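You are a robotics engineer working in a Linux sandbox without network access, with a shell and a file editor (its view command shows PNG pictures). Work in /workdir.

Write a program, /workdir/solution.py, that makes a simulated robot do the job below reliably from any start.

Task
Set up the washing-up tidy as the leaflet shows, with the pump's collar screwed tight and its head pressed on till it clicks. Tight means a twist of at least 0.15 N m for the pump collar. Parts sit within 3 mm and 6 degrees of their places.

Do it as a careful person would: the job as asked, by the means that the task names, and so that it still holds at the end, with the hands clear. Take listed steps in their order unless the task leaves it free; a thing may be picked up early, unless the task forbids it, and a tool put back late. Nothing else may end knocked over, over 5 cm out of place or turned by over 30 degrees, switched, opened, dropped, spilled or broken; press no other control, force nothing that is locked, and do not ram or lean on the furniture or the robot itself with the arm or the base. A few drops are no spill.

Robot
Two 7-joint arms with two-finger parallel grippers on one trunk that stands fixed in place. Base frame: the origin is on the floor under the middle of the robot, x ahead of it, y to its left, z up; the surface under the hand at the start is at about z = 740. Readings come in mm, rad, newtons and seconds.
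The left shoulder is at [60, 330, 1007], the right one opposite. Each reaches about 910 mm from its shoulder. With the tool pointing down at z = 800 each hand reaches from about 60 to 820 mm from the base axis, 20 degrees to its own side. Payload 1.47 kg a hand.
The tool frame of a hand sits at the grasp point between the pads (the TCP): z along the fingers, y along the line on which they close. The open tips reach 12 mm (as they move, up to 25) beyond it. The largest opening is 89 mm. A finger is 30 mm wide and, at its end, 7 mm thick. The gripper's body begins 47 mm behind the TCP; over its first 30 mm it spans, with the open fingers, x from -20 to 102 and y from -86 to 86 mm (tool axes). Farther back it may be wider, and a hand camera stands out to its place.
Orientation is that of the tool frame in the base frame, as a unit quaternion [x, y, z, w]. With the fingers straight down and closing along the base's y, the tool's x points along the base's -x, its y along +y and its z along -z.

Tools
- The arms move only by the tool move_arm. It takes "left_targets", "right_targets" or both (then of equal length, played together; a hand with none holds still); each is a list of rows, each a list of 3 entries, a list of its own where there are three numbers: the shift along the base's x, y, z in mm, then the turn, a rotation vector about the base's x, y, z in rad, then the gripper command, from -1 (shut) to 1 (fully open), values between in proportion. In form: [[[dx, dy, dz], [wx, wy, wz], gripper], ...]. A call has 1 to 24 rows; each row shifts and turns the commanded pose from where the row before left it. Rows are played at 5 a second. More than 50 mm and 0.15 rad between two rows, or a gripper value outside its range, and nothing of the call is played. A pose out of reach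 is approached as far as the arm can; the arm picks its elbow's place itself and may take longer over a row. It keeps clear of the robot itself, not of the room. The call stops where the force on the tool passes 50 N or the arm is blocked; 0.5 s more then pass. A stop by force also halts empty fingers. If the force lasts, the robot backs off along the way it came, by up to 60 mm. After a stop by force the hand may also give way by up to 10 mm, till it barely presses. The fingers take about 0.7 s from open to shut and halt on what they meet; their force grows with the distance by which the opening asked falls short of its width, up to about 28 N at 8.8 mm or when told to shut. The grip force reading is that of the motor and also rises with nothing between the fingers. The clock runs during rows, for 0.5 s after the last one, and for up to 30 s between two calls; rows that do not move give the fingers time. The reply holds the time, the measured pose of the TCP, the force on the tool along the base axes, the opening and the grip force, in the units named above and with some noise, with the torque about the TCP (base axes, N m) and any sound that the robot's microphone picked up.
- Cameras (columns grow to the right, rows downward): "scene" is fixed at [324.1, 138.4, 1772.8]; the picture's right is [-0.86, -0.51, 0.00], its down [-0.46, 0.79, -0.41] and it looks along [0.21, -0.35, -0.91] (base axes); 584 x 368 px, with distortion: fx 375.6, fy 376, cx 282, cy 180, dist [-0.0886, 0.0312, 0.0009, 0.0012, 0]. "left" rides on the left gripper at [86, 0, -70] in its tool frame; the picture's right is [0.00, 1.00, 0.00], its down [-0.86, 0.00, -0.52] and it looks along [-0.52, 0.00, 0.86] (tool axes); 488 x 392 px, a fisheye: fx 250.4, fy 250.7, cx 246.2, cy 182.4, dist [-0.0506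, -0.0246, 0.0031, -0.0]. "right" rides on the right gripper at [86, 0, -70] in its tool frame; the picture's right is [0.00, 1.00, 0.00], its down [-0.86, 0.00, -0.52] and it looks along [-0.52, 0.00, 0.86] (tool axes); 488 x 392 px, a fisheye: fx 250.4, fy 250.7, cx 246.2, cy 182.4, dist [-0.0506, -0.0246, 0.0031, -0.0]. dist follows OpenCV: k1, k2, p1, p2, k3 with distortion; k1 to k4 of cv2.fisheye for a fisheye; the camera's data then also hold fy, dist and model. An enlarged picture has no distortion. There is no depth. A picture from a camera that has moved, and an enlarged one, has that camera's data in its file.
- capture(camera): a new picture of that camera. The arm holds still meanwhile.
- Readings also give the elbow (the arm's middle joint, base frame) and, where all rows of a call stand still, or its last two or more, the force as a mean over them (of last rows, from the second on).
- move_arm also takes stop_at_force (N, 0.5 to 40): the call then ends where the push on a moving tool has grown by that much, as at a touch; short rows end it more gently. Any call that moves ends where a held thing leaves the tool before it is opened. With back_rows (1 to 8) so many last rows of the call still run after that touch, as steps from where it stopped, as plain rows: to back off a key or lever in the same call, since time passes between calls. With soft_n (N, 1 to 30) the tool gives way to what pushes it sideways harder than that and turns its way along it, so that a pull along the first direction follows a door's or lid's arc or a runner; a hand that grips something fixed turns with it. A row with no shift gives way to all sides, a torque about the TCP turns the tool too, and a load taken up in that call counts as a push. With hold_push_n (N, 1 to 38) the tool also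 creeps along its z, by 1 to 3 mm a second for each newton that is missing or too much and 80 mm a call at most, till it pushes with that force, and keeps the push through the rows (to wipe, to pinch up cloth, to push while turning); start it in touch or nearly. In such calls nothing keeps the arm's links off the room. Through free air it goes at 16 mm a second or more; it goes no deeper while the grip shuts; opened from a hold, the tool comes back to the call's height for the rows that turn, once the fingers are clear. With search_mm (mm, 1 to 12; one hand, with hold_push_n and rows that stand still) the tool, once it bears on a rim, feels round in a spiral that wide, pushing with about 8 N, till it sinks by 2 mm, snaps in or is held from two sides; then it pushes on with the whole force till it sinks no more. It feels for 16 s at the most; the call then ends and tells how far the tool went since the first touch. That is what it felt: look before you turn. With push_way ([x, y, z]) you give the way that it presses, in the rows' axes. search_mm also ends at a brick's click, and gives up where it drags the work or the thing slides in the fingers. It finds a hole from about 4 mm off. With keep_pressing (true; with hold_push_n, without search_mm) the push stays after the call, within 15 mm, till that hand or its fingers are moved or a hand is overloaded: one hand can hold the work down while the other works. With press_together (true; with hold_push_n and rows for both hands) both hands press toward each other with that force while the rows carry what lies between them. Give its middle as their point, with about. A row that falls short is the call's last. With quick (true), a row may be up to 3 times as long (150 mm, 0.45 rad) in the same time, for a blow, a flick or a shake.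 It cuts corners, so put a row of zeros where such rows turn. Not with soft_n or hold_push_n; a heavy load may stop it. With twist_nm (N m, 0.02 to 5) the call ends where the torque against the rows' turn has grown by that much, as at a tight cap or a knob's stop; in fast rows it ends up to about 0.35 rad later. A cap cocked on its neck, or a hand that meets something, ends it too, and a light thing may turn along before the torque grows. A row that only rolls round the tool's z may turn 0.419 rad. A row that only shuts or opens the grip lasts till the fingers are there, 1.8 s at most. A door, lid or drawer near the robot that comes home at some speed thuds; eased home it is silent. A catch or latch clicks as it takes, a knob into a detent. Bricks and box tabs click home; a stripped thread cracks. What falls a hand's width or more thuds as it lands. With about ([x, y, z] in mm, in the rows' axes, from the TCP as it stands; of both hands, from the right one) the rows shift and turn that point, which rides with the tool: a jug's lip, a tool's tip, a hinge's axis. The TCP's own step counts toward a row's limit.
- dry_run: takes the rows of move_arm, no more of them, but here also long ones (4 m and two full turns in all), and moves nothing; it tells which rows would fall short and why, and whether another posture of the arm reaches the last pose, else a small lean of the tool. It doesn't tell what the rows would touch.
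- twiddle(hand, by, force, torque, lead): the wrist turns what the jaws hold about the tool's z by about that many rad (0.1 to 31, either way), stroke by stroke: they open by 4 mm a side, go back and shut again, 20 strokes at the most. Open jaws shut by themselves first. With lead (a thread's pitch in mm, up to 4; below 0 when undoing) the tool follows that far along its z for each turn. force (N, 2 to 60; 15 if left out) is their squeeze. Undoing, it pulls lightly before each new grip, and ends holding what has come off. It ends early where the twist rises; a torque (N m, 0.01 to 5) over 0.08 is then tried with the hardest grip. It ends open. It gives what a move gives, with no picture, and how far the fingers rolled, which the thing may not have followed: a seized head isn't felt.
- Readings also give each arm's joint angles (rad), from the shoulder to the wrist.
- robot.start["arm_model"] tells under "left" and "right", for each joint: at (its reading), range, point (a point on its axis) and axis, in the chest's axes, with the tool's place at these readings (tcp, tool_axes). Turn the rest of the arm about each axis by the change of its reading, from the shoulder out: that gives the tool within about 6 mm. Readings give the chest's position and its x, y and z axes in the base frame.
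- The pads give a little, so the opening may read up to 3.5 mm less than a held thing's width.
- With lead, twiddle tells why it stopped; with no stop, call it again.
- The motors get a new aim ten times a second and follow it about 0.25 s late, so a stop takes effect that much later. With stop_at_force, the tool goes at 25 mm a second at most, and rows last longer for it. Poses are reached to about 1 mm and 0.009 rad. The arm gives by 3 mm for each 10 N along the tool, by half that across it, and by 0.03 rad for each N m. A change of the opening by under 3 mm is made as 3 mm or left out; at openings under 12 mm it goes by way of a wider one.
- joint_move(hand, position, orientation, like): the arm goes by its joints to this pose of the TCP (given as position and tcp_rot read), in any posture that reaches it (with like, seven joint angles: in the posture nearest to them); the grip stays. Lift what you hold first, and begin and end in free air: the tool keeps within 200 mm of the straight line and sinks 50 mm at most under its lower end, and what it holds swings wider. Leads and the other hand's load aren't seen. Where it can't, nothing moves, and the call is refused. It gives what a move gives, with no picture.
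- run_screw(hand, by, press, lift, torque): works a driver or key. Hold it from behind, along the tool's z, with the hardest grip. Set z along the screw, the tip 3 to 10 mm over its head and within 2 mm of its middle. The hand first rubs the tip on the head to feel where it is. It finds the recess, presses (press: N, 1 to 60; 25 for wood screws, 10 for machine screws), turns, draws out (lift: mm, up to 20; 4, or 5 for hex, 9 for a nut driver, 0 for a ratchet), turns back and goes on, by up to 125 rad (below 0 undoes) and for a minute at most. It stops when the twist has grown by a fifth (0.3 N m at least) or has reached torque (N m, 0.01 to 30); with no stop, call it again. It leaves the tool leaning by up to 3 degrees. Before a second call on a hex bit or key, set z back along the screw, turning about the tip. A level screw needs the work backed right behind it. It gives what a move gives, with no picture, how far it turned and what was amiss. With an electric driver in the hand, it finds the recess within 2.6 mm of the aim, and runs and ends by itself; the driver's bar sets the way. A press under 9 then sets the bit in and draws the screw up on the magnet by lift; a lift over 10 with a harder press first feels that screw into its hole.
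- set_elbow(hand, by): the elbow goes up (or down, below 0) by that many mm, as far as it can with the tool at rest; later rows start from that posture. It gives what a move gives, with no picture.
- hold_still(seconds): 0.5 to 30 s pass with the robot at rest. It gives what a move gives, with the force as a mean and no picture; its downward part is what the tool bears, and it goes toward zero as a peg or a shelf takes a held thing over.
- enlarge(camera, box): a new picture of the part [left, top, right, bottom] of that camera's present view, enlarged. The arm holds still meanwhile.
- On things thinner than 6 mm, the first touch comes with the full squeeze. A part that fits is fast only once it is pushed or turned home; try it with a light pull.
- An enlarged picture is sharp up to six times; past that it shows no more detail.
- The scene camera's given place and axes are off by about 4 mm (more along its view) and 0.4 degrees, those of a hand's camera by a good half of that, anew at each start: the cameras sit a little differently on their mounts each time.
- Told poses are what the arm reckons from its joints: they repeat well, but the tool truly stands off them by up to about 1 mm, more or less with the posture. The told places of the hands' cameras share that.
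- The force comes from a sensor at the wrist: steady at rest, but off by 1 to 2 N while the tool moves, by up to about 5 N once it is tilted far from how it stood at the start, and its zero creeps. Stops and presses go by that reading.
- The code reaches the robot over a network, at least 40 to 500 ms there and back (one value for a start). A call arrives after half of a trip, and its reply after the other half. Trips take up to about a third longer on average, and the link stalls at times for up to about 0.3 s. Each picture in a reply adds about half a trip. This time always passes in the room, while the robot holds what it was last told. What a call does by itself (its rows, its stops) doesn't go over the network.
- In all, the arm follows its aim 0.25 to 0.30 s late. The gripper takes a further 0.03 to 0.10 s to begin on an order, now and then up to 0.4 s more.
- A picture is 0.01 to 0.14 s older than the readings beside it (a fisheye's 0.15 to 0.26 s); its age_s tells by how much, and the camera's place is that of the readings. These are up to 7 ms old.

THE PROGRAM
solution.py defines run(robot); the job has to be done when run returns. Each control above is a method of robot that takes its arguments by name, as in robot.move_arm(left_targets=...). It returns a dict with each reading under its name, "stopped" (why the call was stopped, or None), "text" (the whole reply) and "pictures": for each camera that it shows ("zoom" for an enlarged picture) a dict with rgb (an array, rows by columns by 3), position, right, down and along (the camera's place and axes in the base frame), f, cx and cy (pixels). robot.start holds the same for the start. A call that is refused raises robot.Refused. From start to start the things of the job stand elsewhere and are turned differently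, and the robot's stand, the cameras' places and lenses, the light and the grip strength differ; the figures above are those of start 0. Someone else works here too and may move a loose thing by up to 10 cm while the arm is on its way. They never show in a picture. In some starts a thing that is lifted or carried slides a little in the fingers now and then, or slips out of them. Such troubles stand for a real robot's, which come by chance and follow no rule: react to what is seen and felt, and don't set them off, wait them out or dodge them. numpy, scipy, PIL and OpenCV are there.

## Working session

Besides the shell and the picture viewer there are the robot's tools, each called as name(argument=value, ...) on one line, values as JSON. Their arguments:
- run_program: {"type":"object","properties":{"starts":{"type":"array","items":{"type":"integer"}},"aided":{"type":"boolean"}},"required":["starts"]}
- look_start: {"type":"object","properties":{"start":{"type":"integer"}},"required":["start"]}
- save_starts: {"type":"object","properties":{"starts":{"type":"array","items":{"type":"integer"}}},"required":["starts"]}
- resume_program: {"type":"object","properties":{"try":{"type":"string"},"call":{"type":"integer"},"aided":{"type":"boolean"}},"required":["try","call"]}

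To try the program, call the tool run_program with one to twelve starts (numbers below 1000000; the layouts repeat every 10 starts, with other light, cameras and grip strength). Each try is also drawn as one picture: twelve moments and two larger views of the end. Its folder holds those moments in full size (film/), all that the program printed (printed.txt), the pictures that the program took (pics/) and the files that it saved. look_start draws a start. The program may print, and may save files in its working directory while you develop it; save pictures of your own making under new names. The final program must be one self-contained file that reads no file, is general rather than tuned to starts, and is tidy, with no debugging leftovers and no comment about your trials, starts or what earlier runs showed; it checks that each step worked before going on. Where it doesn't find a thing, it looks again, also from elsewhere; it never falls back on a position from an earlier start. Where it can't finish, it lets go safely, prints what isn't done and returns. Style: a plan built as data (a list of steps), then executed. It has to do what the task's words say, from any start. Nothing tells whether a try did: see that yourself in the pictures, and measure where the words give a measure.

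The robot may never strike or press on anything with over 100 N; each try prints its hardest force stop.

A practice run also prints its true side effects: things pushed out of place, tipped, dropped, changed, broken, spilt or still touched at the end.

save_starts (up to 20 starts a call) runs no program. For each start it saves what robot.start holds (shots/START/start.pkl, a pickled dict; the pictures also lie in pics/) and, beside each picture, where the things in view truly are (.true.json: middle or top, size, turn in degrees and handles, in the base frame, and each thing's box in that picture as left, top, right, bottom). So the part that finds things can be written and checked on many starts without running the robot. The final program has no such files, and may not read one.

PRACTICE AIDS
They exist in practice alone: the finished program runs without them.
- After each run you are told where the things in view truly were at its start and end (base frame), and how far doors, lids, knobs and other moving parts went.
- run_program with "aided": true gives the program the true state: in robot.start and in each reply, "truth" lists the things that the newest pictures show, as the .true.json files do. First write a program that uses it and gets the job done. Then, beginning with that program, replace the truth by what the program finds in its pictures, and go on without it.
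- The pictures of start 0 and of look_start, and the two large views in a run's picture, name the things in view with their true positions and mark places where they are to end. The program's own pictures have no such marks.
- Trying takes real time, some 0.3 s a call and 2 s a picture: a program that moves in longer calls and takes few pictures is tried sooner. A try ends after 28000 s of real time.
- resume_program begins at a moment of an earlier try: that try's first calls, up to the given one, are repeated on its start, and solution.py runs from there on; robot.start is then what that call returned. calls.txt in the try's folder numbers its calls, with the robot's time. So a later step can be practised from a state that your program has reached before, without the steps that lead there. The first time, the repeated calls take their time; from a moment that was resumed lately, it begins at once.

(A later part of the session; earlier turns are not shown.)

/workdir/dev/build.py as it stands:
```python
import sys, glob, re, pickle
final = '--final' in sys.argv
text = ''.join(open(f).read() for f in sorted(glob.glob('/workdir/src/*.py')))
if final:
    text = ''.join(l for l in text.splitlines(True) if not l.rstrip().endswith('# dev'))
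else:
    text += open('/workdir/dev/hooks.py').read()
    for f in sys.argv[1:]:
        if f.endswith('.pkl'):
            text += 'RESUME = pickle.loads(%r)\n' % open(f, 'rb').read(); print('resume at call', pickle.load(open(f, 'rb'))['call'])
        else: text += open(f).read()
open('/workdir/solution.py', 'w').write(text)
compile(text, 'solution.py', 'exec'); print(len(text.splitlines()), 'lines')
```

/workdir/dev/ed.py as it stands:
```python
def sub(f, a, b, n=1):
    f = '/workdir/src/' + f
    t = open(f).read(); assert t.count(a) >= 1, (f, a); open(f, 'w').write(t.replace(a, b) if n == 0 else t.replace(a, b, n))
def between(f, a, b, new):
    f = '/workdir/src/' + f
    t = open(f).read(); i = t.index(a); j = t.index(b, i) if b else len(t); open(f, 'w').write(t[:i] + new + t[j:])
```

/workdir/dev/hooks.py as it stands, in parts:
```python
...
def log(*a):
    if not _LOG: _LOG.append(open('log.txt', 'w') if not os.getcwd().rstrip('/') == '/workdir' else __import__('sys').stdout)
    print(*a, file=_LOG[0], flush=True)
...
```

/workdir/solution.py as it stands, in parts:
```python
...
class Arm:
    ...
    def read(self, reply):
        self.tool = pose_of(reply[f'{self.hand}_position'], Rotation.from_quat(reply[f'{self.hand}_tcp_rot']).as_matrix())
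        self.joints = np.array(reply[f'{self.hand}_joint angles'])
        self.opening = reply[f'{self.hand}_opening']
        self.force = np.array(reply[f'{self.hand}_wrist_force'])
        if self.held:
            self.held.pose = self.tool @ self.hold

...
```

```bash
cd /workdir && cat src/j_job.py
```

```text
# ---------------------------------------------------------------- handling the parts

TIGHT = 0.23        # the twist to which the collar is screwed, in N m
PITCH = 3.0         # of its thread


def come_near(rig, arm, at, grip):
    """Brings the hand, opened for a grip, to where it can slide in to the pose `at`."""
    rig.open_to(arm, gap_for(grip['width']))
    rig.travel(arm, withdrawn(at, grip['stand_off']), at)


def slide_in(rig, arm, at, grip):
    """Slides the open fingers in to the pose `at`, a little higher where they catch; tells whether they got there."""
    if not rig.slide(arm, withdrawn(at, grip['stand_off'] - 12), 5, stop_at_force=6):
        for goal in (at, shifted(at, 2.5 * Z)):
            if rig.slide(arm, goal, 4, stop_at_force=5):
                rig.slide(arm, shifted(arm.tool, 1.5 * Z))
            if length((arm.tool - at)[:3, 3]) < 4.5:
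                return True
    return False


def close_on(rig, arm, thing, at, grip):
    """Slides the fingers round a thing, shuts them and checks that they hold it."""
    there = slide_in(rig, arm, at, grip)
    if there:
        rig.open_to(arm, 0)
    log('   gripped', arm.opening, 'of', grip['width'], 'off', np.round(twist_between(at, arm.tool, np.zeros(3))[:3], 1), 'force', arm.force)  # dev
    if not there or abs(arm.opening - grip['width'] + 1) > 3.5:
        let_go(rig, arm, grip)
        thing.misses.append(grip)
        thing.lose()
        raise Setback(f'the fingers missed the {thing.name}')


def let_go(rig, arm, grip):
    rig.open_to(arm, gap_for(grip['width']))
    rig.slide(arm, withdrawn(arm.tool, grip['stand_off']), 5, stop_at_force=12)


def pick_up(rig, thing, move):
    """Takes a last look at a thing, lifts it and measures how it lies in the fingers; False if it is not as planned."""
    arm, grip, thing.pose = move.arm, move.grip, move.start
    come_near(rig, arm, move.start @ grip['tool'], grip)
    confirm(rig, thing, arm)
    change = twist_between(move.start, thing.pose, thing.mesh.middle)
    if length(change[:3]) > 5 or length(change[3:]) > 9 * DEG:
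        log('   changed', np.round(change, 2))  # dev
        return False
    close_on(rig, arm, thing, thing.pose @ grip['tool'], grip)
    rise = rig.room(arm, thing).rise(thing, thing.pose)
    arm.held, arm.hold, arm.grip, arm.source = thing, inv(arm.tool) @ thing.pose, grip, arm.tool
    if rig.slide(arm, shifted(arm.tool, rise * Z), 5, stop_at_force=12):
        release_at(rig, arm, arm.source)
        thing.lose()
        raise Setback(f'the {thing.name} does not come free')
    views = two_views(rig, landmarks(thing), corners(thing, 18), [thing], arm)
    if measure(rig, [guess_hold(arm)], views):
        raise Setback(f'the {thing.name} is not seen in the fingers')
    return True


def lower(rig, arm, at, height):
    """Lowers the tool to `at`, gently from that height on, till its load bears; tells how far above `at` that was."""
    for above, step, force in ((height, 4, 6), (3, 3, 6), (-8, 1, 4)):
        if arm.tool[2, 3] > at[2, 3] + above and rig.slide(arm, shifted(at, above * Z), step, stop_at_force=force):
            break
    log('   bears at', np.round(twist_between(at, arm.tool, np.zeros(3)) * [1, 1, 1, 57.3, 57.3, 57.3], 1), 'force', arm.force)  # dev
    return arm.tool[2, 3] - at[2, 3]


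def release_at(rig, arm, at):
    lower(rig, arm, at, 10)
    let_go(rig, arm, arm.grip)


def set_down(rig, arm, at):
    """Carries the load to where the tool has the pose `at`, and leaves it there."""
    rig.travel(arm, shifted(at, rig.room(arm).rise(arm.held, at @ arm.hold) * Z), at)
    arm.held.stopovers += 1
    release_at(rig, arm, at)


def line_up(rig, arm, seat):
    """Holds the load just over its seat, lined up by sight, and gives the tool's pose that seats it."""
    for _ in range(4):
        views = seat_views(rig, seat, arm)
        unseen = measure(rig, [guess_hold(arm), guess_upright(seat.base)], views)
        if seat.base in unseen:
            seat.base.lose()
        if unseen:
            raise Setback(f'the {unseen[0].name} is not seen where it should be')
        miss, at = seat.miss, seat.nearest @ inv(arm.hold)
        log('   miss', np.round(miss * [1, 1, 1, 57.3, 57.3, 57.3], 1))  # dev
        rig.slide(arm, shifted(at, (seat.depth + HOVER) * Z), 5, stop_at_force=6)
        if length(miss[:2]) < 3 and length(miss[3:]) < 3 * DEG:
            return at
    raise Setback(f'the {seat.part.name} does not stay in line')


def push_down(rig, arm, depth, most):
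    """Presses straight down in small steps till a click, that depth or that many newtons; then eases off."""
    touch, unloaded, clicks = arm.tool, arm.force, rig.clicks
    for _ in range(14):
        sunk = touch[2, 3] - arm.tool[2, 3]
        if rig.clicks > clicks or sunk > depth or arm.force[2] - unloaded[2] > most:
            break
        rig.slide(arm, shifted(touch, -(sunk + 3) * Z), 1.5)
        log('   push', np.round((arm.tool - touch)[:3, 3], 1), arm.force - unloaded, rig.clicks)  # dev
    for _ in range(4):
        if arm.force[2] - unloaded[2] > 3:
            rig.slide(arm, shifted(arm.tool, (arm.force - unloaded) * (0.25, 0.25, 0.55)), 3)
            log('   ease', np.round((arm.tool - touch)[:3, 3], 1), arm.force - unloaded)  # dev


def sink_in(rig, arm, seat, at, asides):
    """Lowers the load into its seat and tells whether it went in.

    Where it catches on the rim, it is lowered again from where the hand has given way to, then from the spots aside.
    """
    for aside in [np.zeros(3), *asides]:
        for _ in range(3):
            short = lower(rig, arm, shifted(at, aside), seat.depth + 2.5)
            if seat.push and short < seat.depth + 3:
                push_down(rig, arm, short + 2, seat.push)
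            if arm.tool[2, 3] - at[2, 3] < seat.entered:
                return True
            aside = (arm.tool - at)[:3, 3] * (1, 1, 0)
        rig.slide(arm, shifted(at, aside + (seat.depth + 5) * Z), 5, stop_at_force=12)
    return False


def put_in(rig, seat, move):
    """Carries the load to its seat and lowers it in; where it stands on the rim, it is lined up anew."""
    arm, hover = move.arm, (seat.depth + HOVER) * Z
    at = move.end @ inv(arm.hold)
    rig.travel(arm, shifted(at, hover + 15 * Z), at)
    for asides in ([], fan(1.4 * X, Z, 6), fan(2.6 * Y, Z, 9)):
        rig.slide(arm, shifted(at, hover), 5, stop_at_force=6)
        at = line_up(rig, arm, seat)
        at = meddle(at, seat, len(asides))  # dev
        if sink_in(rig, arm, seat, at, asides):
            return let_go(rig, arm, move.grip)
    raise Setback(f'the {seat.part.name} does not go in')


def drag(rig, thing, move):
    """Presses the finger tips on a thing and draws it along."""
    arm, at = move.arm, move.start @ move.grip['tool']
    come_near(rig, arm, at, move.grip)
    confirm(rig, thing, arm)
    if thing.apart(thing.pose, move.start) < 2:
        rig.open_to(arm, 0)
        lower(rig, arm, at, 8)
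        rig.slide(arm, shifted(arm.tool, (move.end - move.start)[:3, 3]), 3, hold_push_n=4, push_way=[0, 0, -1])
        rig.slide(arm, shifted(arm.tool, 25 * Z), 5, stop_at_force=12)
        thing.pose = move.end
        thing.lose()


def next_move(rig, seat):
    part = seat.part
    rooms = {arm: rig.room(arm, part, parked=True) for arm in rig.arms}
    move = plan_move(rooms, seat, rig.things.board)
    if move.kind is None and not any(arm.held for arm in rig.arms):
        move = plan_drag(rooms, part)
    if move.kind is None:
        part.lose()
        raise Setback(f'there is no way to move the {part.name}')
    log('  move', part.name, describe(move))  # dev
    return move


def fit_part(rig, seat):
    """Brings a part to its seat, if need be by way of the board, and sees that it sits."""
    need(rig, seat.frame, seat.base, seat.part)
    if length(seat.miss[:3]) < 15 and inspect(rig, seat):
        return
    if seat.part.riders:
        raise Setback(f'the {seat.part.name} is off its place, with other parts on it')
    seat.base.riders.discard(seat.part)
    for _ in range(6):
        need(rig, seat.part)
        move = next_move(rig, seat)
        if move.kind == 'drag':
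            drag(rig, seat.part, move)
        elif pick_up(rig, seat.part, move):
            move = next_move(rig, seat)
            if move.kind == 'set down':
                set_down(rig, move.arm, move.end @ inv(move.arm.hold))
                continue
            put_in(rig, seat, move)
            if inspect(rig, seat, move.arm):
                return
    raise Setback(f'the {seat.part.name} does not get to its place')


def come_over(rig, seat, grips):
    """Brings a hand straight over a seated part; gives the arm, the grip and the pose to slide down to."""
    part = seat.part
    options = [(cost, arm, grip, pose) for arm in rig.arms for grip, cost, pose in
               zip(grips, *rate_pose(levelled(part.pose, part.mesh.middle), part.sides, 25, arm, rig.room(arm, part, parked=True), grips))]
    cost, arm, grip, pose = min(options, key=itemgetter(0))
    if cost == np.inf:
        raise Setback(f'no hand gets over the {part.name}')
    come_near(rig, arm, pose @ grip['tool'], grip)
    if not inspect(rig, seat, arm):
        raise Setback(f'the {part.name} has come off')
    return arm, grip, part.turned_like(levelled(part.pose, carry(grip['tool'], 15 * Z)), pose) @ grip['tool']


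def top_grips(thing):
    return thing.grips[(thing.grips['flaw'] == 0) & (thing.grips['tool'][:, 2, 2] < -0.999)]


def screw_on(rig, seat):
    """Puts the collar on the flask's neck and turns it till the twist rises."""
    if seat.part not in seat.base.riders or seat.part.pose is None or seat.base.pose is None:
        fit_part(rig, seat)
    arm, grip, at = come_over(rig, seat, top_grips(seat.part))
    close_on(rig, arm, seat.part, at, grip)
    stopped = rig.call('twiddle', hand=arm.hand, by=22, force=20, torque=TIGHT, lead=PITCH)
    seat.part.pose = shifted(seat.part.pose, (arm.tool[2, 3] - at[2, 3]) * Z)
    let_go(rig, arm, grip)
    if not inspect(rig, seat, arm) or 'torque' not in (stopped or '') or seat.miss[2] < -3:
        raise Setback(f'the {seat.part.name} is not tight yet')
    seat.part.pose = seat.nearest


def press_on(rig, seat):
    """Puts the head on the pump's stem; unless it has clicked by then, the finger tips press it home."""
    clicks = rig.clicks
    fit_part(rig, seat)
    if rig.clicks == clicks or seat.miss[2] < -3:
        top = pose_of((seat.part.mesh.points[:, 2].max() + tip_length(0)) * Z, UPSIDE_DOWN)
        arm, grip, at = come_over(rig, seat, np.concatenate([seat.part.grip(spin @ top, 0) for spin in spins(ROUND)]))
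        rig.open_to(arm, 0)
        lower(rig, arm, at, 6)
        push_down(rig, arm, seat.loose + 4, 36)
        rig.slide(arm, shifted(at, 25 * Z))
        if not inspect(rig, seat, arm) or seat.miss[2] < -3:
            raise Setback(f'the {seat.part.name} is not home yet')


def set_true(rig, seat):
    """Sees that a part sits; where it is turned or leans, it is gripped and set straight as it stands."""
    need(rig, seat.frame, seat.base, seat.part)
    if not seat.holds:
        fit_part(rig, seat)
    for _ in range(4):
        if not seat.askew.any():
            return
        arm, grip, at = come_over(rig, seat, top_grips(seat.part))
        if seat.askew.any():
            close_on(rig, arm, seat.part, at, grip)
            turn, foot = seat.askew, seat.part.pose[:3, 3]
            rig.slide(arm, twisted(arm.tool, turn, foot), 3)
            seat.part.pose = twisted(seat.part.pose, turn, foot)
            let_go(rig, arm, grip)
            inspect(rig, seat, arm)
    raise Setback(f'the {seat.part.name} does not stay straight')


def look_all_over(rig, *seats):
    """Looks at the finished tidy, and sees to any part that no longer sits."""
    tray = rig.things.tray
    need(rig, tray, *(seat.part for seat in seats))
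    points = np.vstack([landmarks(seat.part)[::6] for seat in seats])
    views = two_views(rig, points, np.vstack([corners(thing, 5) for thing in tray.stack]), tray.stack)
    unseen = measure(rig, [Guess(thing, thing.pose, LEVEL) for thing in [seat.part for seat in reversed(seats)] + [tray]], views)
    for seat in seats:
        log('   final', seat.part.name, np.round(seat.miss * [1, 1, 1, 57.3, 57.3, 57.3], 1), seat.holds, seat.part in unseen)  # dev
    for seat in seats:
        if seat.part in unseen:
            inspect(rig, seat)
        set_true(rig, seat)


def draw_back(rig):
    for arm in rig.arms:
        rig.park(arm)


def clear_hands(rig):
    """Puts back what is held, or at least down, and draws the hands away from the bench."""
    for arm in sorted(rig.arms, key=lambda arm: arm.held is not None):
        thing = arm.held
        with suppress(Setback):
            if arm.tool[2, 3] < TALLEST + 40:
                rig.slide(arm, shifted(arm.tool, (rig.room(arm).rise(thing, thing.pose) if thing else 50) * Z), 5, stop_at_force=8)
            if thing:
                set_down(rig, arm, arm.source)
        with suppress(Setback):
            if arm.held:
                release_at(rig, arm, shifted(arm.tool, (TABLE - carry(thing.pose, thing.feet)[:, 2].min()) * Z))
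            rig.park(arm)
        if thing:
            thing.lose()


# ---------------------------------------------------------------- the plan

TRIES = 8


@dataclass
class Step:
    title: str
    action: callable
    seats: tuple = ()


def make_plan(seats):
    return [Step('find the tray and the parts', survey),
            Step('set the sponge cradle into the middle pocket', fit_part, (seats.cradle,)),
            Step('set the brush dish into the round pocket', fit_part, (seats.dish,)),
            Step('stand the brush in its dish', fit_part, (seats.brush,)),
            Step('stand the flask in the square pocket', fit_part, (seats.flask,)),
            Step('hang the pump barrel in the flask', fit_part, (seats.barrel,)),
            Step('screw the collar on tight', screw_on, (seats.collar,)),
            Step('press the pump head on till it clicks', press_on, (seats.head,)),
            Step('point the spout at the cradle', set_true, (seats.head,)),
            Step('stand the cloth rail in its holes', fit_part, (seats.rail,)),
            Step('set the cloth rail upright', set_true, (seats.rail,)),
            Step('check that all still sits', look_all_over, (seats.cradle, seats.dish, seats.brush, seats.flask, seats.head, seats.rail)),
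            Step('draw the hands back', draw_back)]


def perform(rig, step):
    """Carries out a step, beginning it anew after a setback; tells whether it was done."""
    for _ in range(TRIES):
        try:
            step.action(rig, *step.seats)
            return True
        except Setback as setback:
            print(f'{step.title}: {setback}')
            clear_hands(rig)
    return False


def run(robot):
    robot = Counted(robot)  # dev
    rig = Rig(robot)
    rig = maybe_resumed(rig)  # dev
    plan = make_plan(rig.seats)
    for done, step in enumerate(plan):
        if skip_step(rig, done, step): continue  # dev
        if not perform(rig, step):
            print('Not done:', '; '.join(step.title for step in plan[done:]))
            verdict(rig)  # dev
            return
    print('The washing-up tidy is set up.')
    verdict(rig)  # dev
```

```bash
cd /workdir && python3 - <<'E'
exec(open('dev/ed.py').read())
sub('j_job.py', """    for seat in seats:
        log('   final'""", """    for seat in seats:  # dev
        log('   final'""")
E
python3 dev/build.py --final && (python3 -m pyflakes solution.py 2>&1 | head; awk 'length>150' solution.py | wc -l; grep -n "log(\|show(\|note(\|MERITS\|meddle\|verdict\|describe" solution.py); python3 dev/build.py; cat dev/brief.sh; sed -n 1770,1790p solution.py
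```

```text
2118 lines
python3.13: No module named pyflakes
0
890:    red, green, blue = np.moveaxis(np.log(rgb), -1, 0)
2224 lines
#!/bin/bash
# brief.sh run : the notable lines of a run's log
grep -E "BAD|>>>|^   !|  move |changed|refused|posture|searched|False|STEP|END|seek" runs/$1/log.txt | sed -E 's/np.float64//g; s/: the force on the tool changed by.*//; s/ cpu [0-9]+//' | cut -c1-${2:-210}
def seat_views(rig, seat, worker=None):
    """Two pictures of a part and the rim of its seat."""
    rim = carry(seat.pose, list(itertools.product((-25, 25), (-25, 25), (seat.depth - 15, seat.depth))))
    points = np.vstack([landmarks(seat.part)[::2], rim[1::2] + 8 * Z])
    return two_views(rig, points, np.vstack([corners(seat.part, 10), rim]), seat.part.stack, worker)


def inspect(rig, seat, worker=None):
    """Measures a part against its seat and tells whether it sits there."""
    part, base = seat.part, seat.base
    views = seat_views(rig, seat, worker)
    unseen = measure(rig, [guess_lean(part), guess_upright(base)], views)
    if part in unseen or (unseen and not seat.holds):
        for thing in unseen:
            thing.lose()
        raise Setback(f'the {unseen[0].name} is not seen in its place')
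    log('   seated miss', np.round(seat.miss * [1, 1, 1, 57.3, 57.3, 57.3], 1), seat.holds)  # dev
    base.riders = base.riders | {part} if seat.holds else base.riders - {part}
    return seat.holds
```

run_program(starts=[100,101,102,103,104,105,106,107,108,109])

```text
start 100: the program ran to its end; ended at 704 s after 401 calls; force stops 0; side effects: none; picture: runs/036_start100/film.png
truly, at the start (base frame, mm): sponge cradle middle [460.0, -304.0, 771.0], turned 124.0 degrees; brush dish middle [616.0, -305.0, 763.0], turned -90.0 degrees; palm brush middle [766.0, -261.0, 773.0], turned -93.0 degrees; square flask middle [546.0, 151.0, 810.0], turned -166.0 degrees; pump barrel middle [651.0, 95.0, 823.0], turned -90.0 degrees; cloth rail middle [704.0, -100.0, 823.0], turned -90.0 degrees; pump collar middle [803.0, -93.0, 749.0], turned -58.0 degrees; pump head middle [748.0, 75.0, 751.0], turned -24.0 degrees; red tape gun middle [390.0, 644.0, 769.0], turned 10.0 degrees; tidy tray middle [561.0, -90.0, 762.0], turned -90.0 degrees; tidy parts board middle [586.0, -90.0, 767.0], turned -90.0 degrees; brown carton right top flap middle [448.0, 865.0, 744.0], turned to -0.0 degrees (shut 90.0, open 0.0); brown carton back top flap middle [452.0, 895.0, 751.0], turned to 0.0 degrees (shut 90.0, open 0.0); brown carton right wall middle [366.0, 865.0, 744.0], turned to 2.0 degrees (shut 90.0, open 0.0); brown carton back wall middle [366.0, 895.0, 751.0], turned to 178.0 degrees (shut 90.0, open 0.0); brown carton right bottom flap middle [283.0, 865.0, 744.0], turned to -0.0 degrees (shut 90.0, open 0.0)
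truly, at the end (base frame, mm): sponge cradle middle [549.0, -90.0, 780.0], turned 90.0 degrees; brush dish middle [549.0, -171.0, 772.0], turned -177.0 degrees; palm brush middle [548.0, -170.0, 800.0], turned 97.0 degrees; square flask middle [561.0, -8.0, 819.0], turned 91.0 degrees; pump barrel middle [561.0, -8.0, 843.0], turned -163.0 degrees; cloth rail middle [600.0, -125.0, 828.0], turned 90.0 degrees; pump collar middle [561.0, -8.0, 876.0], turned -107.0 degrees; pump head middle [561.0, -25.0, 914.0], turned -90.0 degrees
truly, parts that move: brown carton right top flap turns from 90 (shut) to 0 (open) degrees: -0 at the start, -0 to -0 on the way, -0 at the end; brown carton back top flap turns from 90 (shut) to 0 (open) degrees: 0 at the start, 0 to 0 on the way, 0 at the end; brown carton right wall turns from 90 (shut) to 0 (open) degrees: 2 at the start, 2 to 2 on the way, 2 at the end; brown carton back wall turns from 90 (shut) to 0 (open) degrees: 178 at the start, 178 to 178 on the way, 178 at the end; brown carton right bottom flap turns from 90 (shut) to 0 (open) degrees: -0 at the start, -0 to -0 on the way, -0 at the end
stand the brush in its dish: the palm brush slipped out of the fingers
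The washing-up tidy is set up.

start 101: the program ran to its end; ended at 712 s after 377 calls; force stops 0; side effects: none; picture: runs/036_start101/film.png
truly, at the start (base frame, mm): sponge cradle middle [492.0, -235.0, 771.0], turned 97.0 degrees; brush dish middle [616.0, -205.0, 763.0], turned -90.0 degrees; palm brush middle [698.0, -176.0, 786.0], turned -84.0 degrees; square flask middle [585.0, 205.0, 810.0], turned -5.0 degrees; pump barrel middle [651.0, 195.0, 823.0], turned -90.0 degrees; cloth rail middle [704.0, 0.0, 823.0], turned -90.0 degrees; pump collar middle [742.0, 175.0, 749.0], turned 40.0 degrees; pump head middle [672.0, 29.0, 761.0], turned 88.0 degrees; tidy tray middle [561.0, 10.0, 762.0], turned -90.0 degrees; tidy parts board middle [586.0, 10.0, 767.0], turned -90.0 degrees; tidy leaflet middle [843.0, -310.0, 873.0], turned -88.0 degrees
truly, at the end (base frame, mm): sponge cradle middle [549.0, 10.0, 780.0], turned -90.0 degrees; brush dish middle [548.0, -72.0, 772.0], turned -86.0 degrees; palm brush middle [549.0, -72.0, 800.0], turned -113.0 degrees; square flask middle [561.0, 92.0, 819.0], turned 1.0 degrees; pump barrel middle [561.0, 92.0, 843.0], turned 3.0 degrees; cloth rail middle [598.0, -25.0, 828.0], turned -90.0 degrees; pump collar middle [561.0, 92.0, 876.0], turned 56.0 degrees; pump head middle [561.0, 74.0, 914.0], turned -90.0 degrees
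The washing-up tidy is set up.

start 102: the program ran to its end; ended at 828 s after 434 calls; force stops 0; side effects: none; picture: runs/036_start102/film.png
truly, at the start (base frame, mm): sponge cradle middle [466.0, -341.0, 771.0], turned -111.0 degrees; brush dish middle [601.0, -260.0, 763.0], turned 168.0 degrees; palm brush middle [768.0, -261.0, 779.0], turned -13.0 degrees; square flask middle [561.0, 264.0, 766.0], turned -159.0 degrees; pump barrel middle [651.0, 95.0, 823.0], turned -90.0 degrees; cloth rail middle [704.0, -100.0, 823.0], turned -90.0 degrees; pump collar middle [688.0, -201.0, 759.0], turned 108.0 degrees; pump head middle [666.0, -63.0, 761.0], turned -90.0 degrees; tidy tray middle [561.0, -90.0, 762.0], turned -90.0 degrees; tidy parts board middle [586.0, -90.0, 767.0], turned -90.0 degrees
truly, at the end (base frame, mm): sponge cradle middle [549.0, -90.0, 780.0], turned 90.0 degrees; brush dish middle [548.0, -172.0, 772.0], turned 108.0 degrees; palm brush middle [549.0, -173.0, 800.0], turned 114.0 degrees; square flask middle [562.0, -8.0, 819.0], turned 0.0 degrees; pump barrel middle [562.0, -8.0, 843.0], turned -120.0 degrees; cloth rail middle [598.0, -125.0, 828.0], turned 90.0 degrees; pump collar middle [562.0, -8.0, 876.0], turned -36.0 degrees; pump head middle [562.0, -25.0, 914.0], turned -90.0 degrees
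set the cloth rail upright: the cloth rail does not stay straight
The washing-up tidy is set up.

start 103: the program ran to its end; ended at 965 s after 443 calls; force stops 0; side effects: none; picture: runs/036_start103/film.png
truly, at the start (base frame, mm): sponge cradle middle [427.0, -84.0, 766.0], turned -132.0 degrees; brush dish middle [643.0, -241.0, 763.0], turned 75.0 degrees; palm brush middle [716.0, -176.0, 786.0], turned -117.0 degrees; square flask middle [541.0, 160.0, 810.0], turned -84.0 degrees; pump barrel middle [651.0, 145.0, 823.0], turned -90.0 degrees; cloth rail middle [704.0, -50.0, 823.0], turned -90.0 degrees; pump collar middle [709.0, 119.0, 759.0], turned 129.0 degrees; pump head middle [793.0, 23.0, 751.0], turned -173.0 degrees; tidy tray middle [561.0, -40.0, 762.0], turned -90.0 degrees; tidy parts board middle [586.0, -40.0, 767.0], turned -90.0 degrees
truly, at the end (base frame, mm): sponge cradle middle [549.0, -40.0, 780.0], turned 90.0 degrees; brush dish middle [549.0, -122.0, 772.0], turned 9.0 degrees; palm brush middle [549.0, -122.0, 800.0], turned -178.0 degrees; square flask middle [561.0, 42.0, 819.0], turned 91.0 degrees; pump barrel middle [561.0, 41.0, 843.0], turned 0.0 degrees; cloth rail middle [599.0, -75.0, 828.0], turned 90.0 degrees; pump collar middle [561.0, 42.0, 876.0], turned 8.0 degrees; pump head middle [561.0, 24.0, 914.0], turned -90.0 degrees
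set the sponge cradle into the middle pocket: the sponge cradle is not where it was
The washing-up tidy is set up.

start 104: the program ran to its end; ended at 719 s after 402 calls; force stops 0; side effects: none; picture: runs/036_start104/film.png
truly, at the start (base frame, mm): sponge cradle middle [538.0, -250.0, 771.0], turned -18.0 degrees; brush dish middle [773.0, 35.0, 753.0], turned 82.0 degrees; palm brush middle [645.0, -180.0, 786.0], turned -32.0 degrees; square flask middle [575.0, 270.0, 810.0], turned -65.0 degrees; pump barrel middle [651.0, 195.0, 823.0], turned -90.0 degrees; cloth rail middle [704.0, 0.0, 823.0], turned -90.0 degrees; pump collar middle [736.0, 138.0, 754.0], turned -104.0 degrees; pump head middle [657.0, 104.0, 761.0], turned -4.0 degrees; tidy tray middle [561.0, 10.0, 762.0], turned -90.0 degrees; tidy parts board middle [586.0, 10.0, 767.0], turned -90.0 degrees
truly, at the end (base frame, mm): sponge cradle middle [549.0, 10.0, 780.0], turned -90.0 degrees; brush dish middle [549.0, -71.0, 772.0], turned -87.0 degrees; palm brush middle [550.0, -71.0, 800.0], turned -124.0 degrees; square flask middle [561.0, 92.0, 819.0], turned 91.0 degrees; pump barrel middle [561.0, 93.0, 843.0], turned 152.0 degrees; cloth rail middle [598.0, -25.0, 828.0], turned -90.0 degrees; pump collar middle [561.0, 92.0, 876.0], turned 19.0 degrees; pump head middle [561.0, 75.0, 914.0], turned -90.0 degrees
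stand the brush in its dish: the palm brush is not where it was
The washing-up tidy is set up.

start 105: the program ran to its end; ended at 821 s after 394 calls; force stops 0; side effects: none; picture: runs/036_start105/film.png
truly, at the start (base frame, mm): sponge cradle middle [481.0, -45.0, 767.0], turned -85.0 degrees; brush dish middle [666.0, -305.0, 763.0], turned -90.0 degrees; palm brush middle [745.0, -281.0, 786.0], turned -127.0 degrees; square flask middle [638.0, 88.0, 810.0], turned 23.0 degrees; pump barrel middle [701.0, 95.0, 823.0], turned -90.0 degrees; cloth rail middle [754.0, -100.0, 823.0], turned -90.0 degrees; pump collar middle [711.0, -160.0, 759.0], turned -88.0 degrees; pump head middle [876.0, -21.0, 751.0], turned -7.0 degrees; tidy tray middle [611.0, -90.0, 762.0], turned -90.0 degrees; tidy parts board middle [636.0, -90.0, 767.0], turned -90.0 degrees
truly, at the end (base frame, mm): sponge cradle middle [599.0, -89.0, 780.0], turned -91.0 degrees; brush dish middle [599.0, -171.0, 772.0], turned 177.0 degrees; palm brush middle [599.0, -171.0, 800.0], turned -174.0 degrees; square flask middle [612.0, -8.0, 819.0], turned -89.0 degrees; pump barrel middle [612.0, -7.0, 843.0], turned -15.0 degrees; cloth rail middle [754.0, -100.0, 823.0], turned -90.0 degrees; pump collar middle [612.0, -8.0, 876.0], turned 178.0 degrees; pump head middle [936.0, -46.0, 751.0], turned -18.0 degrees
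press the pump head on till it clicks: there is no way to move the pump head
press the pump head on till it clicks: there is no way to move the pump head
press the pump head on till it clicks: there is no way to move the pump head
press the pump head on till it clicks: there is no way to move the pump head
press the pump head on till it clicks: there is no way to move the pump head
press the pump head on till it clicks: there is no way to move the pump head
press the pump head on till it clicks: there is no way to move the pump head
press the pump head on till it clicks: there is no way to move the pump head
Not done: press the pump head on till it clicks; point the spout at the cradle; stand the cloth rail in its holes; set the cloth rail upright; check that all still sits; draw the hands back

start 106: the program ran to its end; ended at 724 s after 414 calls; force stops 0; side effects: none; picture: runs/036_start106/film.png
truly, at the start (base frame, mm): sponge cradle middle [479.0, -146.0, 771.0], turned -129.0 degrees; brush dish middle [616.0, -155.0, 763.0], turned -90.0 degrees; palm brush middle [689.0, -70.0, 786.0], turned -99.0 degrees; square flask middle [569.0, 290.0, 810.0], turned -85.0 degrees; pump barrel middle [651.0, 245.0, 823.0], turned -90.0 degrees; cloth rail middle [704.0, 50.0, 823.0], turned -90.0 degrees; pump collar middle [707.0, 265.0, 759.0], turned 93.0 degrees; pump head middle [789.0, 45.0, 751.0], turned 120.0 degrees; red tape gun middle [390.0, 794.0, 769.0], turned 10.0 degrees; tidy tray middle [561.0, 60.0, 762.0], turned -90.0 degrees; tidy parts board middle [586.0, 60.0, 767.0], turned -90.0 degrees; tidy leaflet middle [861.0, -223.0, 873.0], turned -86.0 degrees
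truly, at the end (base frame, mm): sponge cradle middle [548.0, 60.0, 780.0], turned -90.0 degrees; brush dish middle [549.0, -22.0, 772.0], turned -52.0 degrees; palm brush middle [549.0, -21.0, 800.0], turned -5.0 degrees; square flask middle [560.0, 142.0, 819.0], turned -180.0 degrees; pump barrel middle [561.0, 141.0, 843.0], turned 178.0 degrees; cloth rail middle [598.0, 24.0, 828.0], turned 90.0 degrees; pump collar middle [560.0, 142.0, 876.0], turned 160.0 degrees; pump head middle [561.0, 123.0, 914.0], turned -90.0 degrees
The washing-up tidy is set up.

start 107: the program ran to its end; ended at 753 s after 368 calls; force stops 0; side effects: none; picture: runs/036_start107/film.png
truly, at the start (base frame, mm): sponge cradle middle [424.0, -158.0, 766.0], turned -159.0 degrees; brush dish middle [616.0, -255.0, 763.0], turned -90.0 degrees; palm brush middle [680.0, -238.0, 786.0], turned -85.0 degrees; square flask middle [625.0, 314.0, 766.0], turned 121.0 degrees; pump barrel middle [651.0, 145.0, 823.0], turned -90.0 degrees; cloth rail middle [704.0, -50.0, 823.0], turned -90.0 degrees; pump collar middle [789.0, 20.0, 749.0], turned -152.0 degrees; pump head middle [715.0, 156.0, 761.0], turned -70.0 degrees; tidy tray middle [561.0, -40.0, 762.0], turned -90.0 degrees; tidy parts board middle [586.0, -40.0, 767.0], turned -90.0 degrees
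truly, at the end (base frame, mm): sponge cradle middle [548.0, -40.0, 780.0], turned 90.0 degrees; brush dish middle [549.0, -121.0, 772.0], turned 75.0 degrees; palm brush middle [548.0, -121.0, 800.0], turned -67.0 degrees; square flask middle [561.0, 42.0, 819.0], turned 91.0 degrees; pump barrel middle [562.0, 43.0, 843.0], turned 170.0 degrees; cloth rail middle [598.0, -75.0, 828.0], turned 90.0 degrees; pump collar middle [561.0, 42.0, 876.0], turned 84.0 degrees; pump head middle [562.0, 25.0, 914.0], turned -90.0 degrees
The washing-up tidy is set up.

start 108: the program ran to its end; ended at 845 s after 466 calls; force stops 0; side effects: none; picture: runs/036_start108/film.png
truly, at the start (base frame, mm): sponge cradle middle [489.0, -425.0, 766.0], turned -47.0 degrees; brush dish middle [718.0, -357.0, 763.0], turned 129.0 degrees; palm brush middle [765.0, -246.0, 778.0], turned -94.0 degrees; square flask middle [576.0, 22.0, 810.0], turned -85.0 degrees; pump barrel middle [651.0, 45.0, 823.0], turned -90.0 degrees; cloth rail middle [704.0, -150.0, 823.0], turned -90.0 degrees; pump collar middle [746.0, 65.0, 749.0], turned -171.0 degrees; pump head middle [663.0, -200.0, 761.0], turned 109.0 degrees; tidy tray middle [561.0, -140.0, 762.0], turned -90.0 degrees; tidy parts board middle [586.0, -140.0, 767.0], turned -90.0 degrees
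truly, at the end (base frame, mm): sponge cradle middle [548.0, -140.0, 780.0], turned -90.0 degrees; brush dish middle [548.0, -221.0, 772.0], turned 130.0 degrees; palm brush middle [549.0, -220.0, 800.0], turned 20.0 degrees; square flask middle [561.0, -58.0, 819.0], turned 1.0 degrees; pump barrel middle [561.0, -58.0, 843.0], turned -132.0 degrees; cloth rail middle [598.0, -175.0, 828.0], turned -90.0 degrees; pump collar middle [561.0, -58.0, 876.0], turned -105.0 degrees; pump head middle [561.0, -76.0, 914.0], turned -91.0 degrees; tidy tray middle [561.0, -140.0, 762.0], turned -90.0 degrees; red tape gun middle [390.0, 594.0, 769.0], turned 10.0 degrees
The washing-up tidy is set up.

start 109: the program ran to its end; ended at 841 s after 400 calls; force stops 0; side effects: none; picture: runs/036_start109/film.png
truly, at the start (base frame, mm): sponge cradle middle [444.0, 2.0, 770.0], turned -113.0 degrees; brush dish middle [616.0, -205.0, 763.0], turned -90.0 degrees; palm brush middle [671.0, -140.0, 786.0], turned -90.0 degrees; square flask middle [629.0, 370.0, 766.0], turned 75.0 degrees; pump barrel middle [651.0, 195.0, 823.0], turned -90.0 degrees; cloth rail middle [704.0, 0.0, 823.0], turned -90.0 degrees; pump collar middle [709.0, 212.0, 759.0], turned -3.0 degrees; pump head middle [666.0, 37.0, 761.0], turned -90.0 degrees; tidy tray middle [561.0, 10.0, 762.0], turned -90.0 degrees; tidy parts board middle [586.0, 10.0, 767.0], turned -90.0 degrees
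truly, at the end (base frame, mm): sponge cradle middle [548.0, 10.0, 780.0], turned 90.0 degrees; brush dish middle [548.0, -72.0, 772.0], turned -125.0 degrees; palm brush middle [548.0, -72.0, 800.0], turned -46.0 degrees; square flask middle [562.0, 92.0, 819.0], turned 90.0 degrees; pump barrel middle [561.0, 92.0, 843.0], turned 134.0 degrees; cloth rail middle [704.0, 0.0, 823.0], turned -90.0 degrees; pump collar middle [709.0, 212.0, 759.0], turned -3.0 degrees; pump head middle [666.0, 37.0, 761.0], turned -90.0 degrees
screw the collar on tight: there is no way to move the pump collar
screw the collar on tight: there is no way to move the pump collar
screw the collar on tight: there is no way to move the pump collar
screw the collar on tight: there is no way to move the pump collar
screw the collar on tight: there is no way to move the pump collar
screw the collar on tight: there is no way to move the pump collar
screw the collar on tight: the fingers missed the pump collar
screw the collar on tight: there is no way to move the pump collar
Not done: screw the collar on tight; press the pump head on till it clicks; point the spout at the cradle; stand the cloth rail in its holes; set the cloth rail upright; check that all still sits; draw the hands back
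```

```bash
cd /workdir; dev/brief.sh 036_start105 | tail -50; echo; dev/brief.sh 036_start109 | tail -60
```

```text
  seek pump barrel [([700.0, 95.0, 823.0], 0.53)]
  seek cloth rail [([753.0, -100.0, 823.0], 0.41), ([874.0, -43.0, 795.0], 0.23)]
  seek flask [([638.0, 88.0, 810.0], 0.43), ([734.0, -400.0, 772.0], 0.24)]
  seek sponge cradle [([480.0, -46.0, 767.0], 0.29), ([672.0, -360.0, 780.0], 0.24), ([491.0, -53.0, 782.0], 0.21)]
   [10] BAD sponge cradle mid [ 673.3 -353.2  782.7] tilt 90.0 yaw 173.0 score 0.12 [0.09 0.16] share [1. 1.] moved -1.0 {t90 s0.12 g-204 c0.44 | t0 s0.14 g-198 c0.63 | t90 s0.11 g-216 c0.54 | t90 s0.16 g-141 c
   [11] BAD sponge cradle mid [ 726.8 -300.3  794.5] tilt 89.1 yaw -55.8 score 0.07 [0.08 0.06] share [1. 1.] moved -1.0 {t89 s0.07 g-242 c0.74 | t92 s0.18 g-57 c0.72 | t93 s0.36 g250 c0.69 | t3 s0.10 g-353 c0.
  seek palm brush [([744.0, -280.0, 788.0], 0.47), ([739.0, -296.0, 771.0], 0.24), ([744.0, -277.0, 787.0], 0.24)]
  seek brush dish [([663.0, -305.0, 764.0], 0.48), ([665.0, -306.0, 767.0], 0.48), ([665.0, -308.0, 777.0], 0.42)]
  seek pump head [([874.0, -23.0, 753.0], 0.58), ([876.0, -23.0, 751.0], 0.37), ([877.0, -21.0, 752.0], 0.37)]
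  seek pump collar [([710.0, -160.0, 760.0], 0.62), ([712.0, -161.0, 765.0], 0.58), ([786.0, -334.0, 758.0], 0.55)]
STEP 1 set the sponge cradle into the middle pocket call 90 t 158.3
  move sponge cradle left cost 0.3 w 52 flaw 0.0 seat | tilt 13 az 2 cam -85 -> tilt 0 az 0 cam 90 at [597. -89. 759.] up [0. 0. 1.]
  move sponge cradle left cost 0.3 w 52 flaw 0.0 seat | tilt 13 az -0 cam -85 -> tilt 1 az -30 cam -91 at [597. -89. 759.] up [0. 0. 1.]
STEP 2 set the brush dish into the round pocket call 121 t 212.0
  move brush dish right cost 1.5 w 54 flaw 0.5 seat | tilt 0 az -74 cam -28 -> tilt 0 az 0 cam -90 at [ 597. -172.  759.] up [0. 0. 1.]
  move brush dish right cost 1.1 w 54 flaw 0.5 seat | tilt 0 az -59 cam -28 -> tilt 2 az -134 cam -120 at [ 597. -172.  759.] up [0. 0. 1.]
STEP 3 stand the brush in its dish call 152 t 267.8
  move palm brush right cost 0.7 w 42 flaw 0.0 seat | tilt 0 az 138 cam -14 -> tilt 0 az 0 cam 15 at [ 599. -171.  765.] up [0. 0. 1.]
  move palm brush right cost 0.2 w 42 flaw 0.0 seat | tilt 0 az -41 cam -14 -> tilt 0 az -97 cam -61 at [ 599. -171.  765.] up [0. 0. 1.]
STEP 4 stand the flask in the square pocket call 183 t 326.9
  move flask left cost 0.0 w 52 flaw 0.0 seat | tilt 0 az 65 cam -157 -> tilt 0 az 0 cam 90 at [612.  -7. 760.] up [0. 0. 1.]
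  move flask left cost 0.0 w 52 flaw 0.0 seat | tilt 0 az -78 cam -157 -> tilt 1 az 175 cam 90 at [612.  -7. 760.] up [0. 0. 1.]
STEP 5 hang the pump barrel in the flask call 214 t 386.0
  move pump barrel left cost 0.7 w 15 flaw 0.0 seat | tilt 7 az -28 cam -28 -> tilt 8 az -45 cam -45 at [610.  -7. 776.] up [0. 0. 1.]
  move pump barrel left cost 0.6 w 15 flaw 0.0 seat | tilt 7 az -26 cam -28 -> tilt 8 az 46 cam 44 at [610.  -7. 776.] up [0. 0. 1.]
STEP 6 screw the collar on tight call 245 t 447.8
  move pump collar right cost 2.8 w 36 flaw 0.7 seat | tilt 15 az -37 cam -36 -> tilt 15 az 60 cam 60 at [610.  -7. 868.] up [0. 0. 1.]
  move pump collar right cost 0.9 w 36 flaw 0.7 seat | tilt 15 az -37 cam -36 -> tilt 15 az 58 cam 60 at [610.  -7. 868.] up [0. 0. 1.]
   ! call 272 t 500 move_arm 6 stopped in row 16 (right hand)
   ! call 288 t 597 twiddle  the twist at the wrist rose to the torque asked for   fingers rolled: 15.935 strokes: 8
STEP 7 press the pump head on till it clicks call 293 t 601.3
  move pump head left cost 12.4 w 24 flaw 0.7 seat | tilt 45 az -37 cam -37 -> tilt 45 az -120 cam -120 at [611.  -7. 904.] up [0. 0. 1.]
   changed [ 59.49 -24.75   1.35   0.     0.    -0.19]
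>>> press the pump head on till it clicks: there is no way to move the pump head
  seek pump head [([935.0, -46.0, 750.0], 0.51), ([922.0, -42.0, 770.0], 0.38), ([932.0, -45.0, 751.0], 0.36)]
>>> press the pump head on till it clicks: there is no way to move the pump head
  seek pump head [([936.0, -46.0, 751.0], 0.5), ([923.0, -41.0, 770.0], 0.4), ([922.0, -44.0, 769.0], 0.34)]
>>> press the pump head on till it clicks: there is no way to move the pump head
  seek pump head [([935.0, -46.0, 751.0], 0.54), ([921.0, -40.0, 770.0], 0.42), ([935.0, -46.0, 750.0], 0.41)]
>>> press the pump head on till it clicks: there is no way to move the pump head
  seek pump head [([935.0, -46.0, 750.0], 0.52), ([933.0, -45.0, 757.0], 0.43), ([922.0, -41.0, 770.0], 0.42)]
>>> press the pump head on till it clicks: there is no way to move the pump head
  seek pump head [([936.0, -46.0, 751.0], 0.5), ([922.0, -41.0, 770.0], 0.42), ([932.0, -45.0, 750.0], 0.41)]
>>> press the pump head on till it clicks: there is no way to move the pump head
  seek pump head [([935.0, -46.0, 752.0], 0.51), ([924.0, -41.0, 770.0], 0.4), ([935.0, -46.0, 750.0], 0.37)]
>>> press the pump head on till it clicks: there is no way to move the pump head
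  seek pump head [([935.0, -46.0, 750.0], 0.5), ([922.0, -40.0, 770.0], 0.41), ([932.0, -46.0, 751.0], 0.36)]
>>> press the pump head on till it clicks: there is no way to move the pump head
>>> Not done: press the pump head on till it clicks; point the spout at the cradle; stand the cloth rail in its holes; set the cloth rail upright; check that all still sits; draw the hands back
END call 394 t 820.9

STEP 0 find the tray and the parts call 0 t None
  seek pump barrel [([651.0, 195.0, 823.0], 0.58)]
  seek cloth rail [([704.0, 0.0, 822.0], 0.4)]
  seek flask [([632.0, 370.0, 767.0], 0.42), ([634.0, 370.0, 773.0], 0.35), ([625.0, 343.0, 772.0], 0.29)]
  seek sponge cradle [([443.0, 2.0, 769.0], 0.3), ([449.0, 9.0, 778.0], 0.24), ([449.0, 10.0, 781.0], 0.22)]
   [11] BAD sponge cradle mid [ 667.5 -153.2  803. ] tilt 93.7 yaw -130.5 score 0.09 [0.09 0.1 ] share [1. 1.] moved -1.0 {t94 s0.09 g-292 c0.65 | t0 s0.10 g-332 c0.92 | t81 s0.15 g-133 c0.93 | t180 s0.12 g-248
  seek palm brush [([670.0, -141.0, 786.0], 0.43), ([670.0, -138.0, 789.0], 0.28), ([666.0, -157.0, 770.0], 0.23)]
  seek brush dish [([615.0, -205.0, 764.0], 0.55), ([614.0, -204.0, 764.0], 0.49), ([609.0, -212.0, 774.0], 0.38)]
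  seek pump head [([666.0, 38.0, 760.0], 0.48), ([669.0, 53.0, 778.0], 0.26), ([664.0, 55.0, 778.0], 0.25)]
  seek pump collar [([711.0, 212.0, 761.0], 0.56), ([710.0, 210.0, 763.0], 0.44), ([917.0, -108.0, 759.0], 0.39)]
STEP 1 set the sponge cradle into the middle pocket call 98 t 202.6
  move sponge cradle right cost 0.3 w 52 flaw 0.0 seat | tilt 14 az -1 cam 66 -> tilt 0 az 0 cam 90 at [548.  10. 759.] up [0. 0. 1.]
  move sponge cradle right cost 0.1 w 52 flaw 0.0 seat | tilt 14 az 2 cam 66 -> tilt 1 az -132 cam -90 at [548.  10. 759.] up [0. 0. 1.]
STEP 2 set the brush dish into the round pocket call 129 t 265.6
  move brush dish right cost 1.5 w 54 flaw 0.5 seat | tilt 0 az 1 cam -54 -> tilt 0 az 0 cam 90 at [547. -72. 759.] up [0. 0. 1.]
  move brush dish right cost 1.1 w 54 flaw 0.5 seat | tilt 0 az -54 cam -54 -> tilt 1 az -85 cam -90 at [547. -72. 759.] up [0. 0. 1.]
STEP 3 stand the brush in its dish call 160 t 320.9
  move palm brush right cost 0.7 w 42 flaw 0.0 seat | tilt 0 az 41 cam 118 -> tilt 0 az 0 cam 45 at [547. -72. 765.] up [0. 0. 1.]
  move palm brush right cost 0.8 w 42 flaw 0.0 seat | tilt 0 az 59 cam 118 -> tilt 2 az -29 cam 165 at [547. -72. 765.] up [0. 0. 1.]
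STEP 4 stand the flask in the square pocket call 190 t 381.9
  move flask left cost 3.9 w 52 flaw 0.0 seat | tilt 45 az -106 cam -105 -> tilt 45 az -90 cam 90 at [562.  92. 759.] up [0. 0. 1.]
  move flask left cost 2.2 w 52 flaw 0.0 seat | tilt 45 az -106 cam -105 -> tilt 46 az -91 cam 89 at [562.  92. 759.] up [0. 0. 1.]
STEP 5 hang the pump barrel in the flask call 226 t 459.3
  move pump barrel left cost 0.3 w 15 flaw 0.0 seat | tilt 0 az 109 cam -30 -> tilt 0 az 0 cam -165 at [562.  93. 775.] up [0. 0. 1.]
  move pump barrel left cost 0.4 w 15 flaw 0.0 seat | tilt 0 az 89 cam -30 -> tilt 0 az -25 cam -166 at [562.  93. 775.] up [0. 0. 1.]
STEP 6 screw the collar on tight call 259 t 528.2
>>> screw the collar on tight: there is no way to move the pump collar
  seek pump collar [([917.0, -115.0, 759.0], 0.37), ([906.0, -106.0, 760.0], 0.35), ([917.0, -125.0, 759.0], 0.34)]
>>> screw the collar on tight: there is no way to move the pump collar
  seek pump collar [([905.0, -107.0, 760.0], 0.34), ([737.0, -215.0, 758.0], 0.33), ([742.0, -119.0, 759.0], 0.33)]
>>> screw the collar on tight: there is no way to move the pump collar
  seek pump collar [([912.0, -113.0, 758.0], 0.49), ([913.0, -127.0, 758.0], 0.43), ([911.0, -107.0, 758.0], 0.43)]
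>>> screw the collar on tight: there is no way to move the pump collar
  seek pump collar [([918.0, -189.0, 759.0], 0.4), ([742.0, -273.0, 758.0], 0.39), ([921.0, -197.0, 759.0], 0.38)]
   [53] BAD pump collar mid [ 751.5 -278.5  757.6] tilt 90.0 yaw -176.1 score 0.23 [0.41 0.08] share [0.83 0.99] moved -1.0 {t90 s0.23 g10 c0.88 | t45 s0.15 g-22 c0.95 | t90 s0.16 g-11 c0.87 | t128 s0.21 g-0 c0
   [54] BAD pump collar mid [ 743.6 -210.6  759.3] tilt 86.8 yaw -121.8 score 0.32 [0.52 0.13] share [0.97 1.  ] moved -1.0 {t87 s0.32 g43 c0.77 | t101 s0.28 g24 c0.89 | t90 s0.29 g29 c0.90 | t66 s0.23 g-5 c0.9
>>> screw the collar on tight: there is no way to move the pump collar
  seek pump collar [([744.0, -229.0, 759.0], 0.4), ([921.0, -149.0, 759.0], 0.4), ([742.0, -276.0, 758.0], 0.36)]
   [55] BAD pump collar mid [ 741.6 -228.1  758.2] tilt 108.7 yaw -165.7 score 0.16 [0.1  0.23] share [1. 1.] moved -1.0 {t109 s0.16 g-38 c0.96 | t90 s0.22 g-19 c0.96 | t90 s0.17 g-28 c0.97 | t90 s0.23 g-13 c0.
>>> screw the collar on tight: there is no way to move the pump collar
  seek pump collar [([743.0, -210.0, 759.0], 0.42), ([743.0, -196.0, 759.0], 0.37), ([743.0, -101.0, 759.0], 0.37)]
   [58] BAD pump collar mid [732.4 -92.5 762.1] tilt 90.0 yaw 82.7 score 0.32 [0.45 0.17] share [1.   0.82] moved -1.0 {t90 s0.32 g34 c0.93 | t90 s0.24 g-7 c0.78 | t90 s0.26 g9 c0.85 | t56 s0.23 g-5 c0.85 | t90
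   [59] BAD pump collar mid [ 743.1 -239.6  758.4] tilt 107.9 yaw 166.3 score 0.14 [0.16 0.11] share [1. 1.] moved -1.0 {t108 s0.14 g-48 c0.90 | t93 s0.27 g12 c0.90 | t86 s0.22 g-5 c0.90 | t90 s0.19 g-14 c0.93 
  move pump collar right cost 17.9 w 36 flaw 0.0 set down | tilt 19 az 5 cam -1 -> tilt 22 az 90 cam 90 at [ 635. -229.  771.] up [0. 1. 0.]
   changed [  6.58 -16.66   4.95   0.01   0.07   0.09]
  move pump collar right cost 16.6 w 36 flaw 0.7 set down | tilt 23 az 10 cam 4 -> tilt 30 az 90 cam 90 at [ 635. -229.  771.] up [0. 1. 0.]
   changed [-4.92 17.44 -0.67  0.01 -0.07  0.  ]
  move pump collar right cost 16.1 w 36 flaw 0.7 set down | tilt 20 az 12 cam 5 -> tilt 22 az 90 cam 90 at [ 635. -229.  771.] up [0. 1. 0.]
   changed [  2.35 -20.45  -3.14  -0.03   0.25  -0.1 ]
  move pump collar right cost 17.2 w 36 flaw 0.7 set down | tilt 21 az 3 cam -1 -> tilt 38 az 90 cam 90 at [ 635. -229.  771.] up [0. 1. 0.]
   changed [  0.39 -10.19   0.71  -0.     0.02  -0.  ]
  move pump collar right cost 17.0 w 36 flaw 0.7 set down | tilt 20 az 2 cam -1 -> tilt 38 az 90 cam 90 at [ 635. -229.  771.] up [0. 1. 0.]
>>> screw the collar on tight: the fingers missed the pump collar
  seek pump collar [([739.0, -105.0, 759.0], 0.37), ([905.0, -109.0, 759.0], 0.34), ([739.0, -129.0, 759.0], 0.32)]
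   [65] BAD pump collar mid [ 731.  -107.7  757.5] tilt 95.8 yaw -119.6 score 0.37 [0.55 0.21] share [0.97 1.  ] moved -1.0 {t96 s0.37 g64 c0.87 | t105 s0.41 g80 c0.96 | t105 s0.38 g67 c0.97 | t105 s0.41 g80 c0
>>> screw the collar on tight: there is no way to move the pump collar
>>> Not done: screw the collar on tight; press the pump head on till it clicks; point the spout at the cradle; stand the cloth rail in its holes; set the cloth rail upright; check that all still sits; draw the 
END call 400 t 840.8
```

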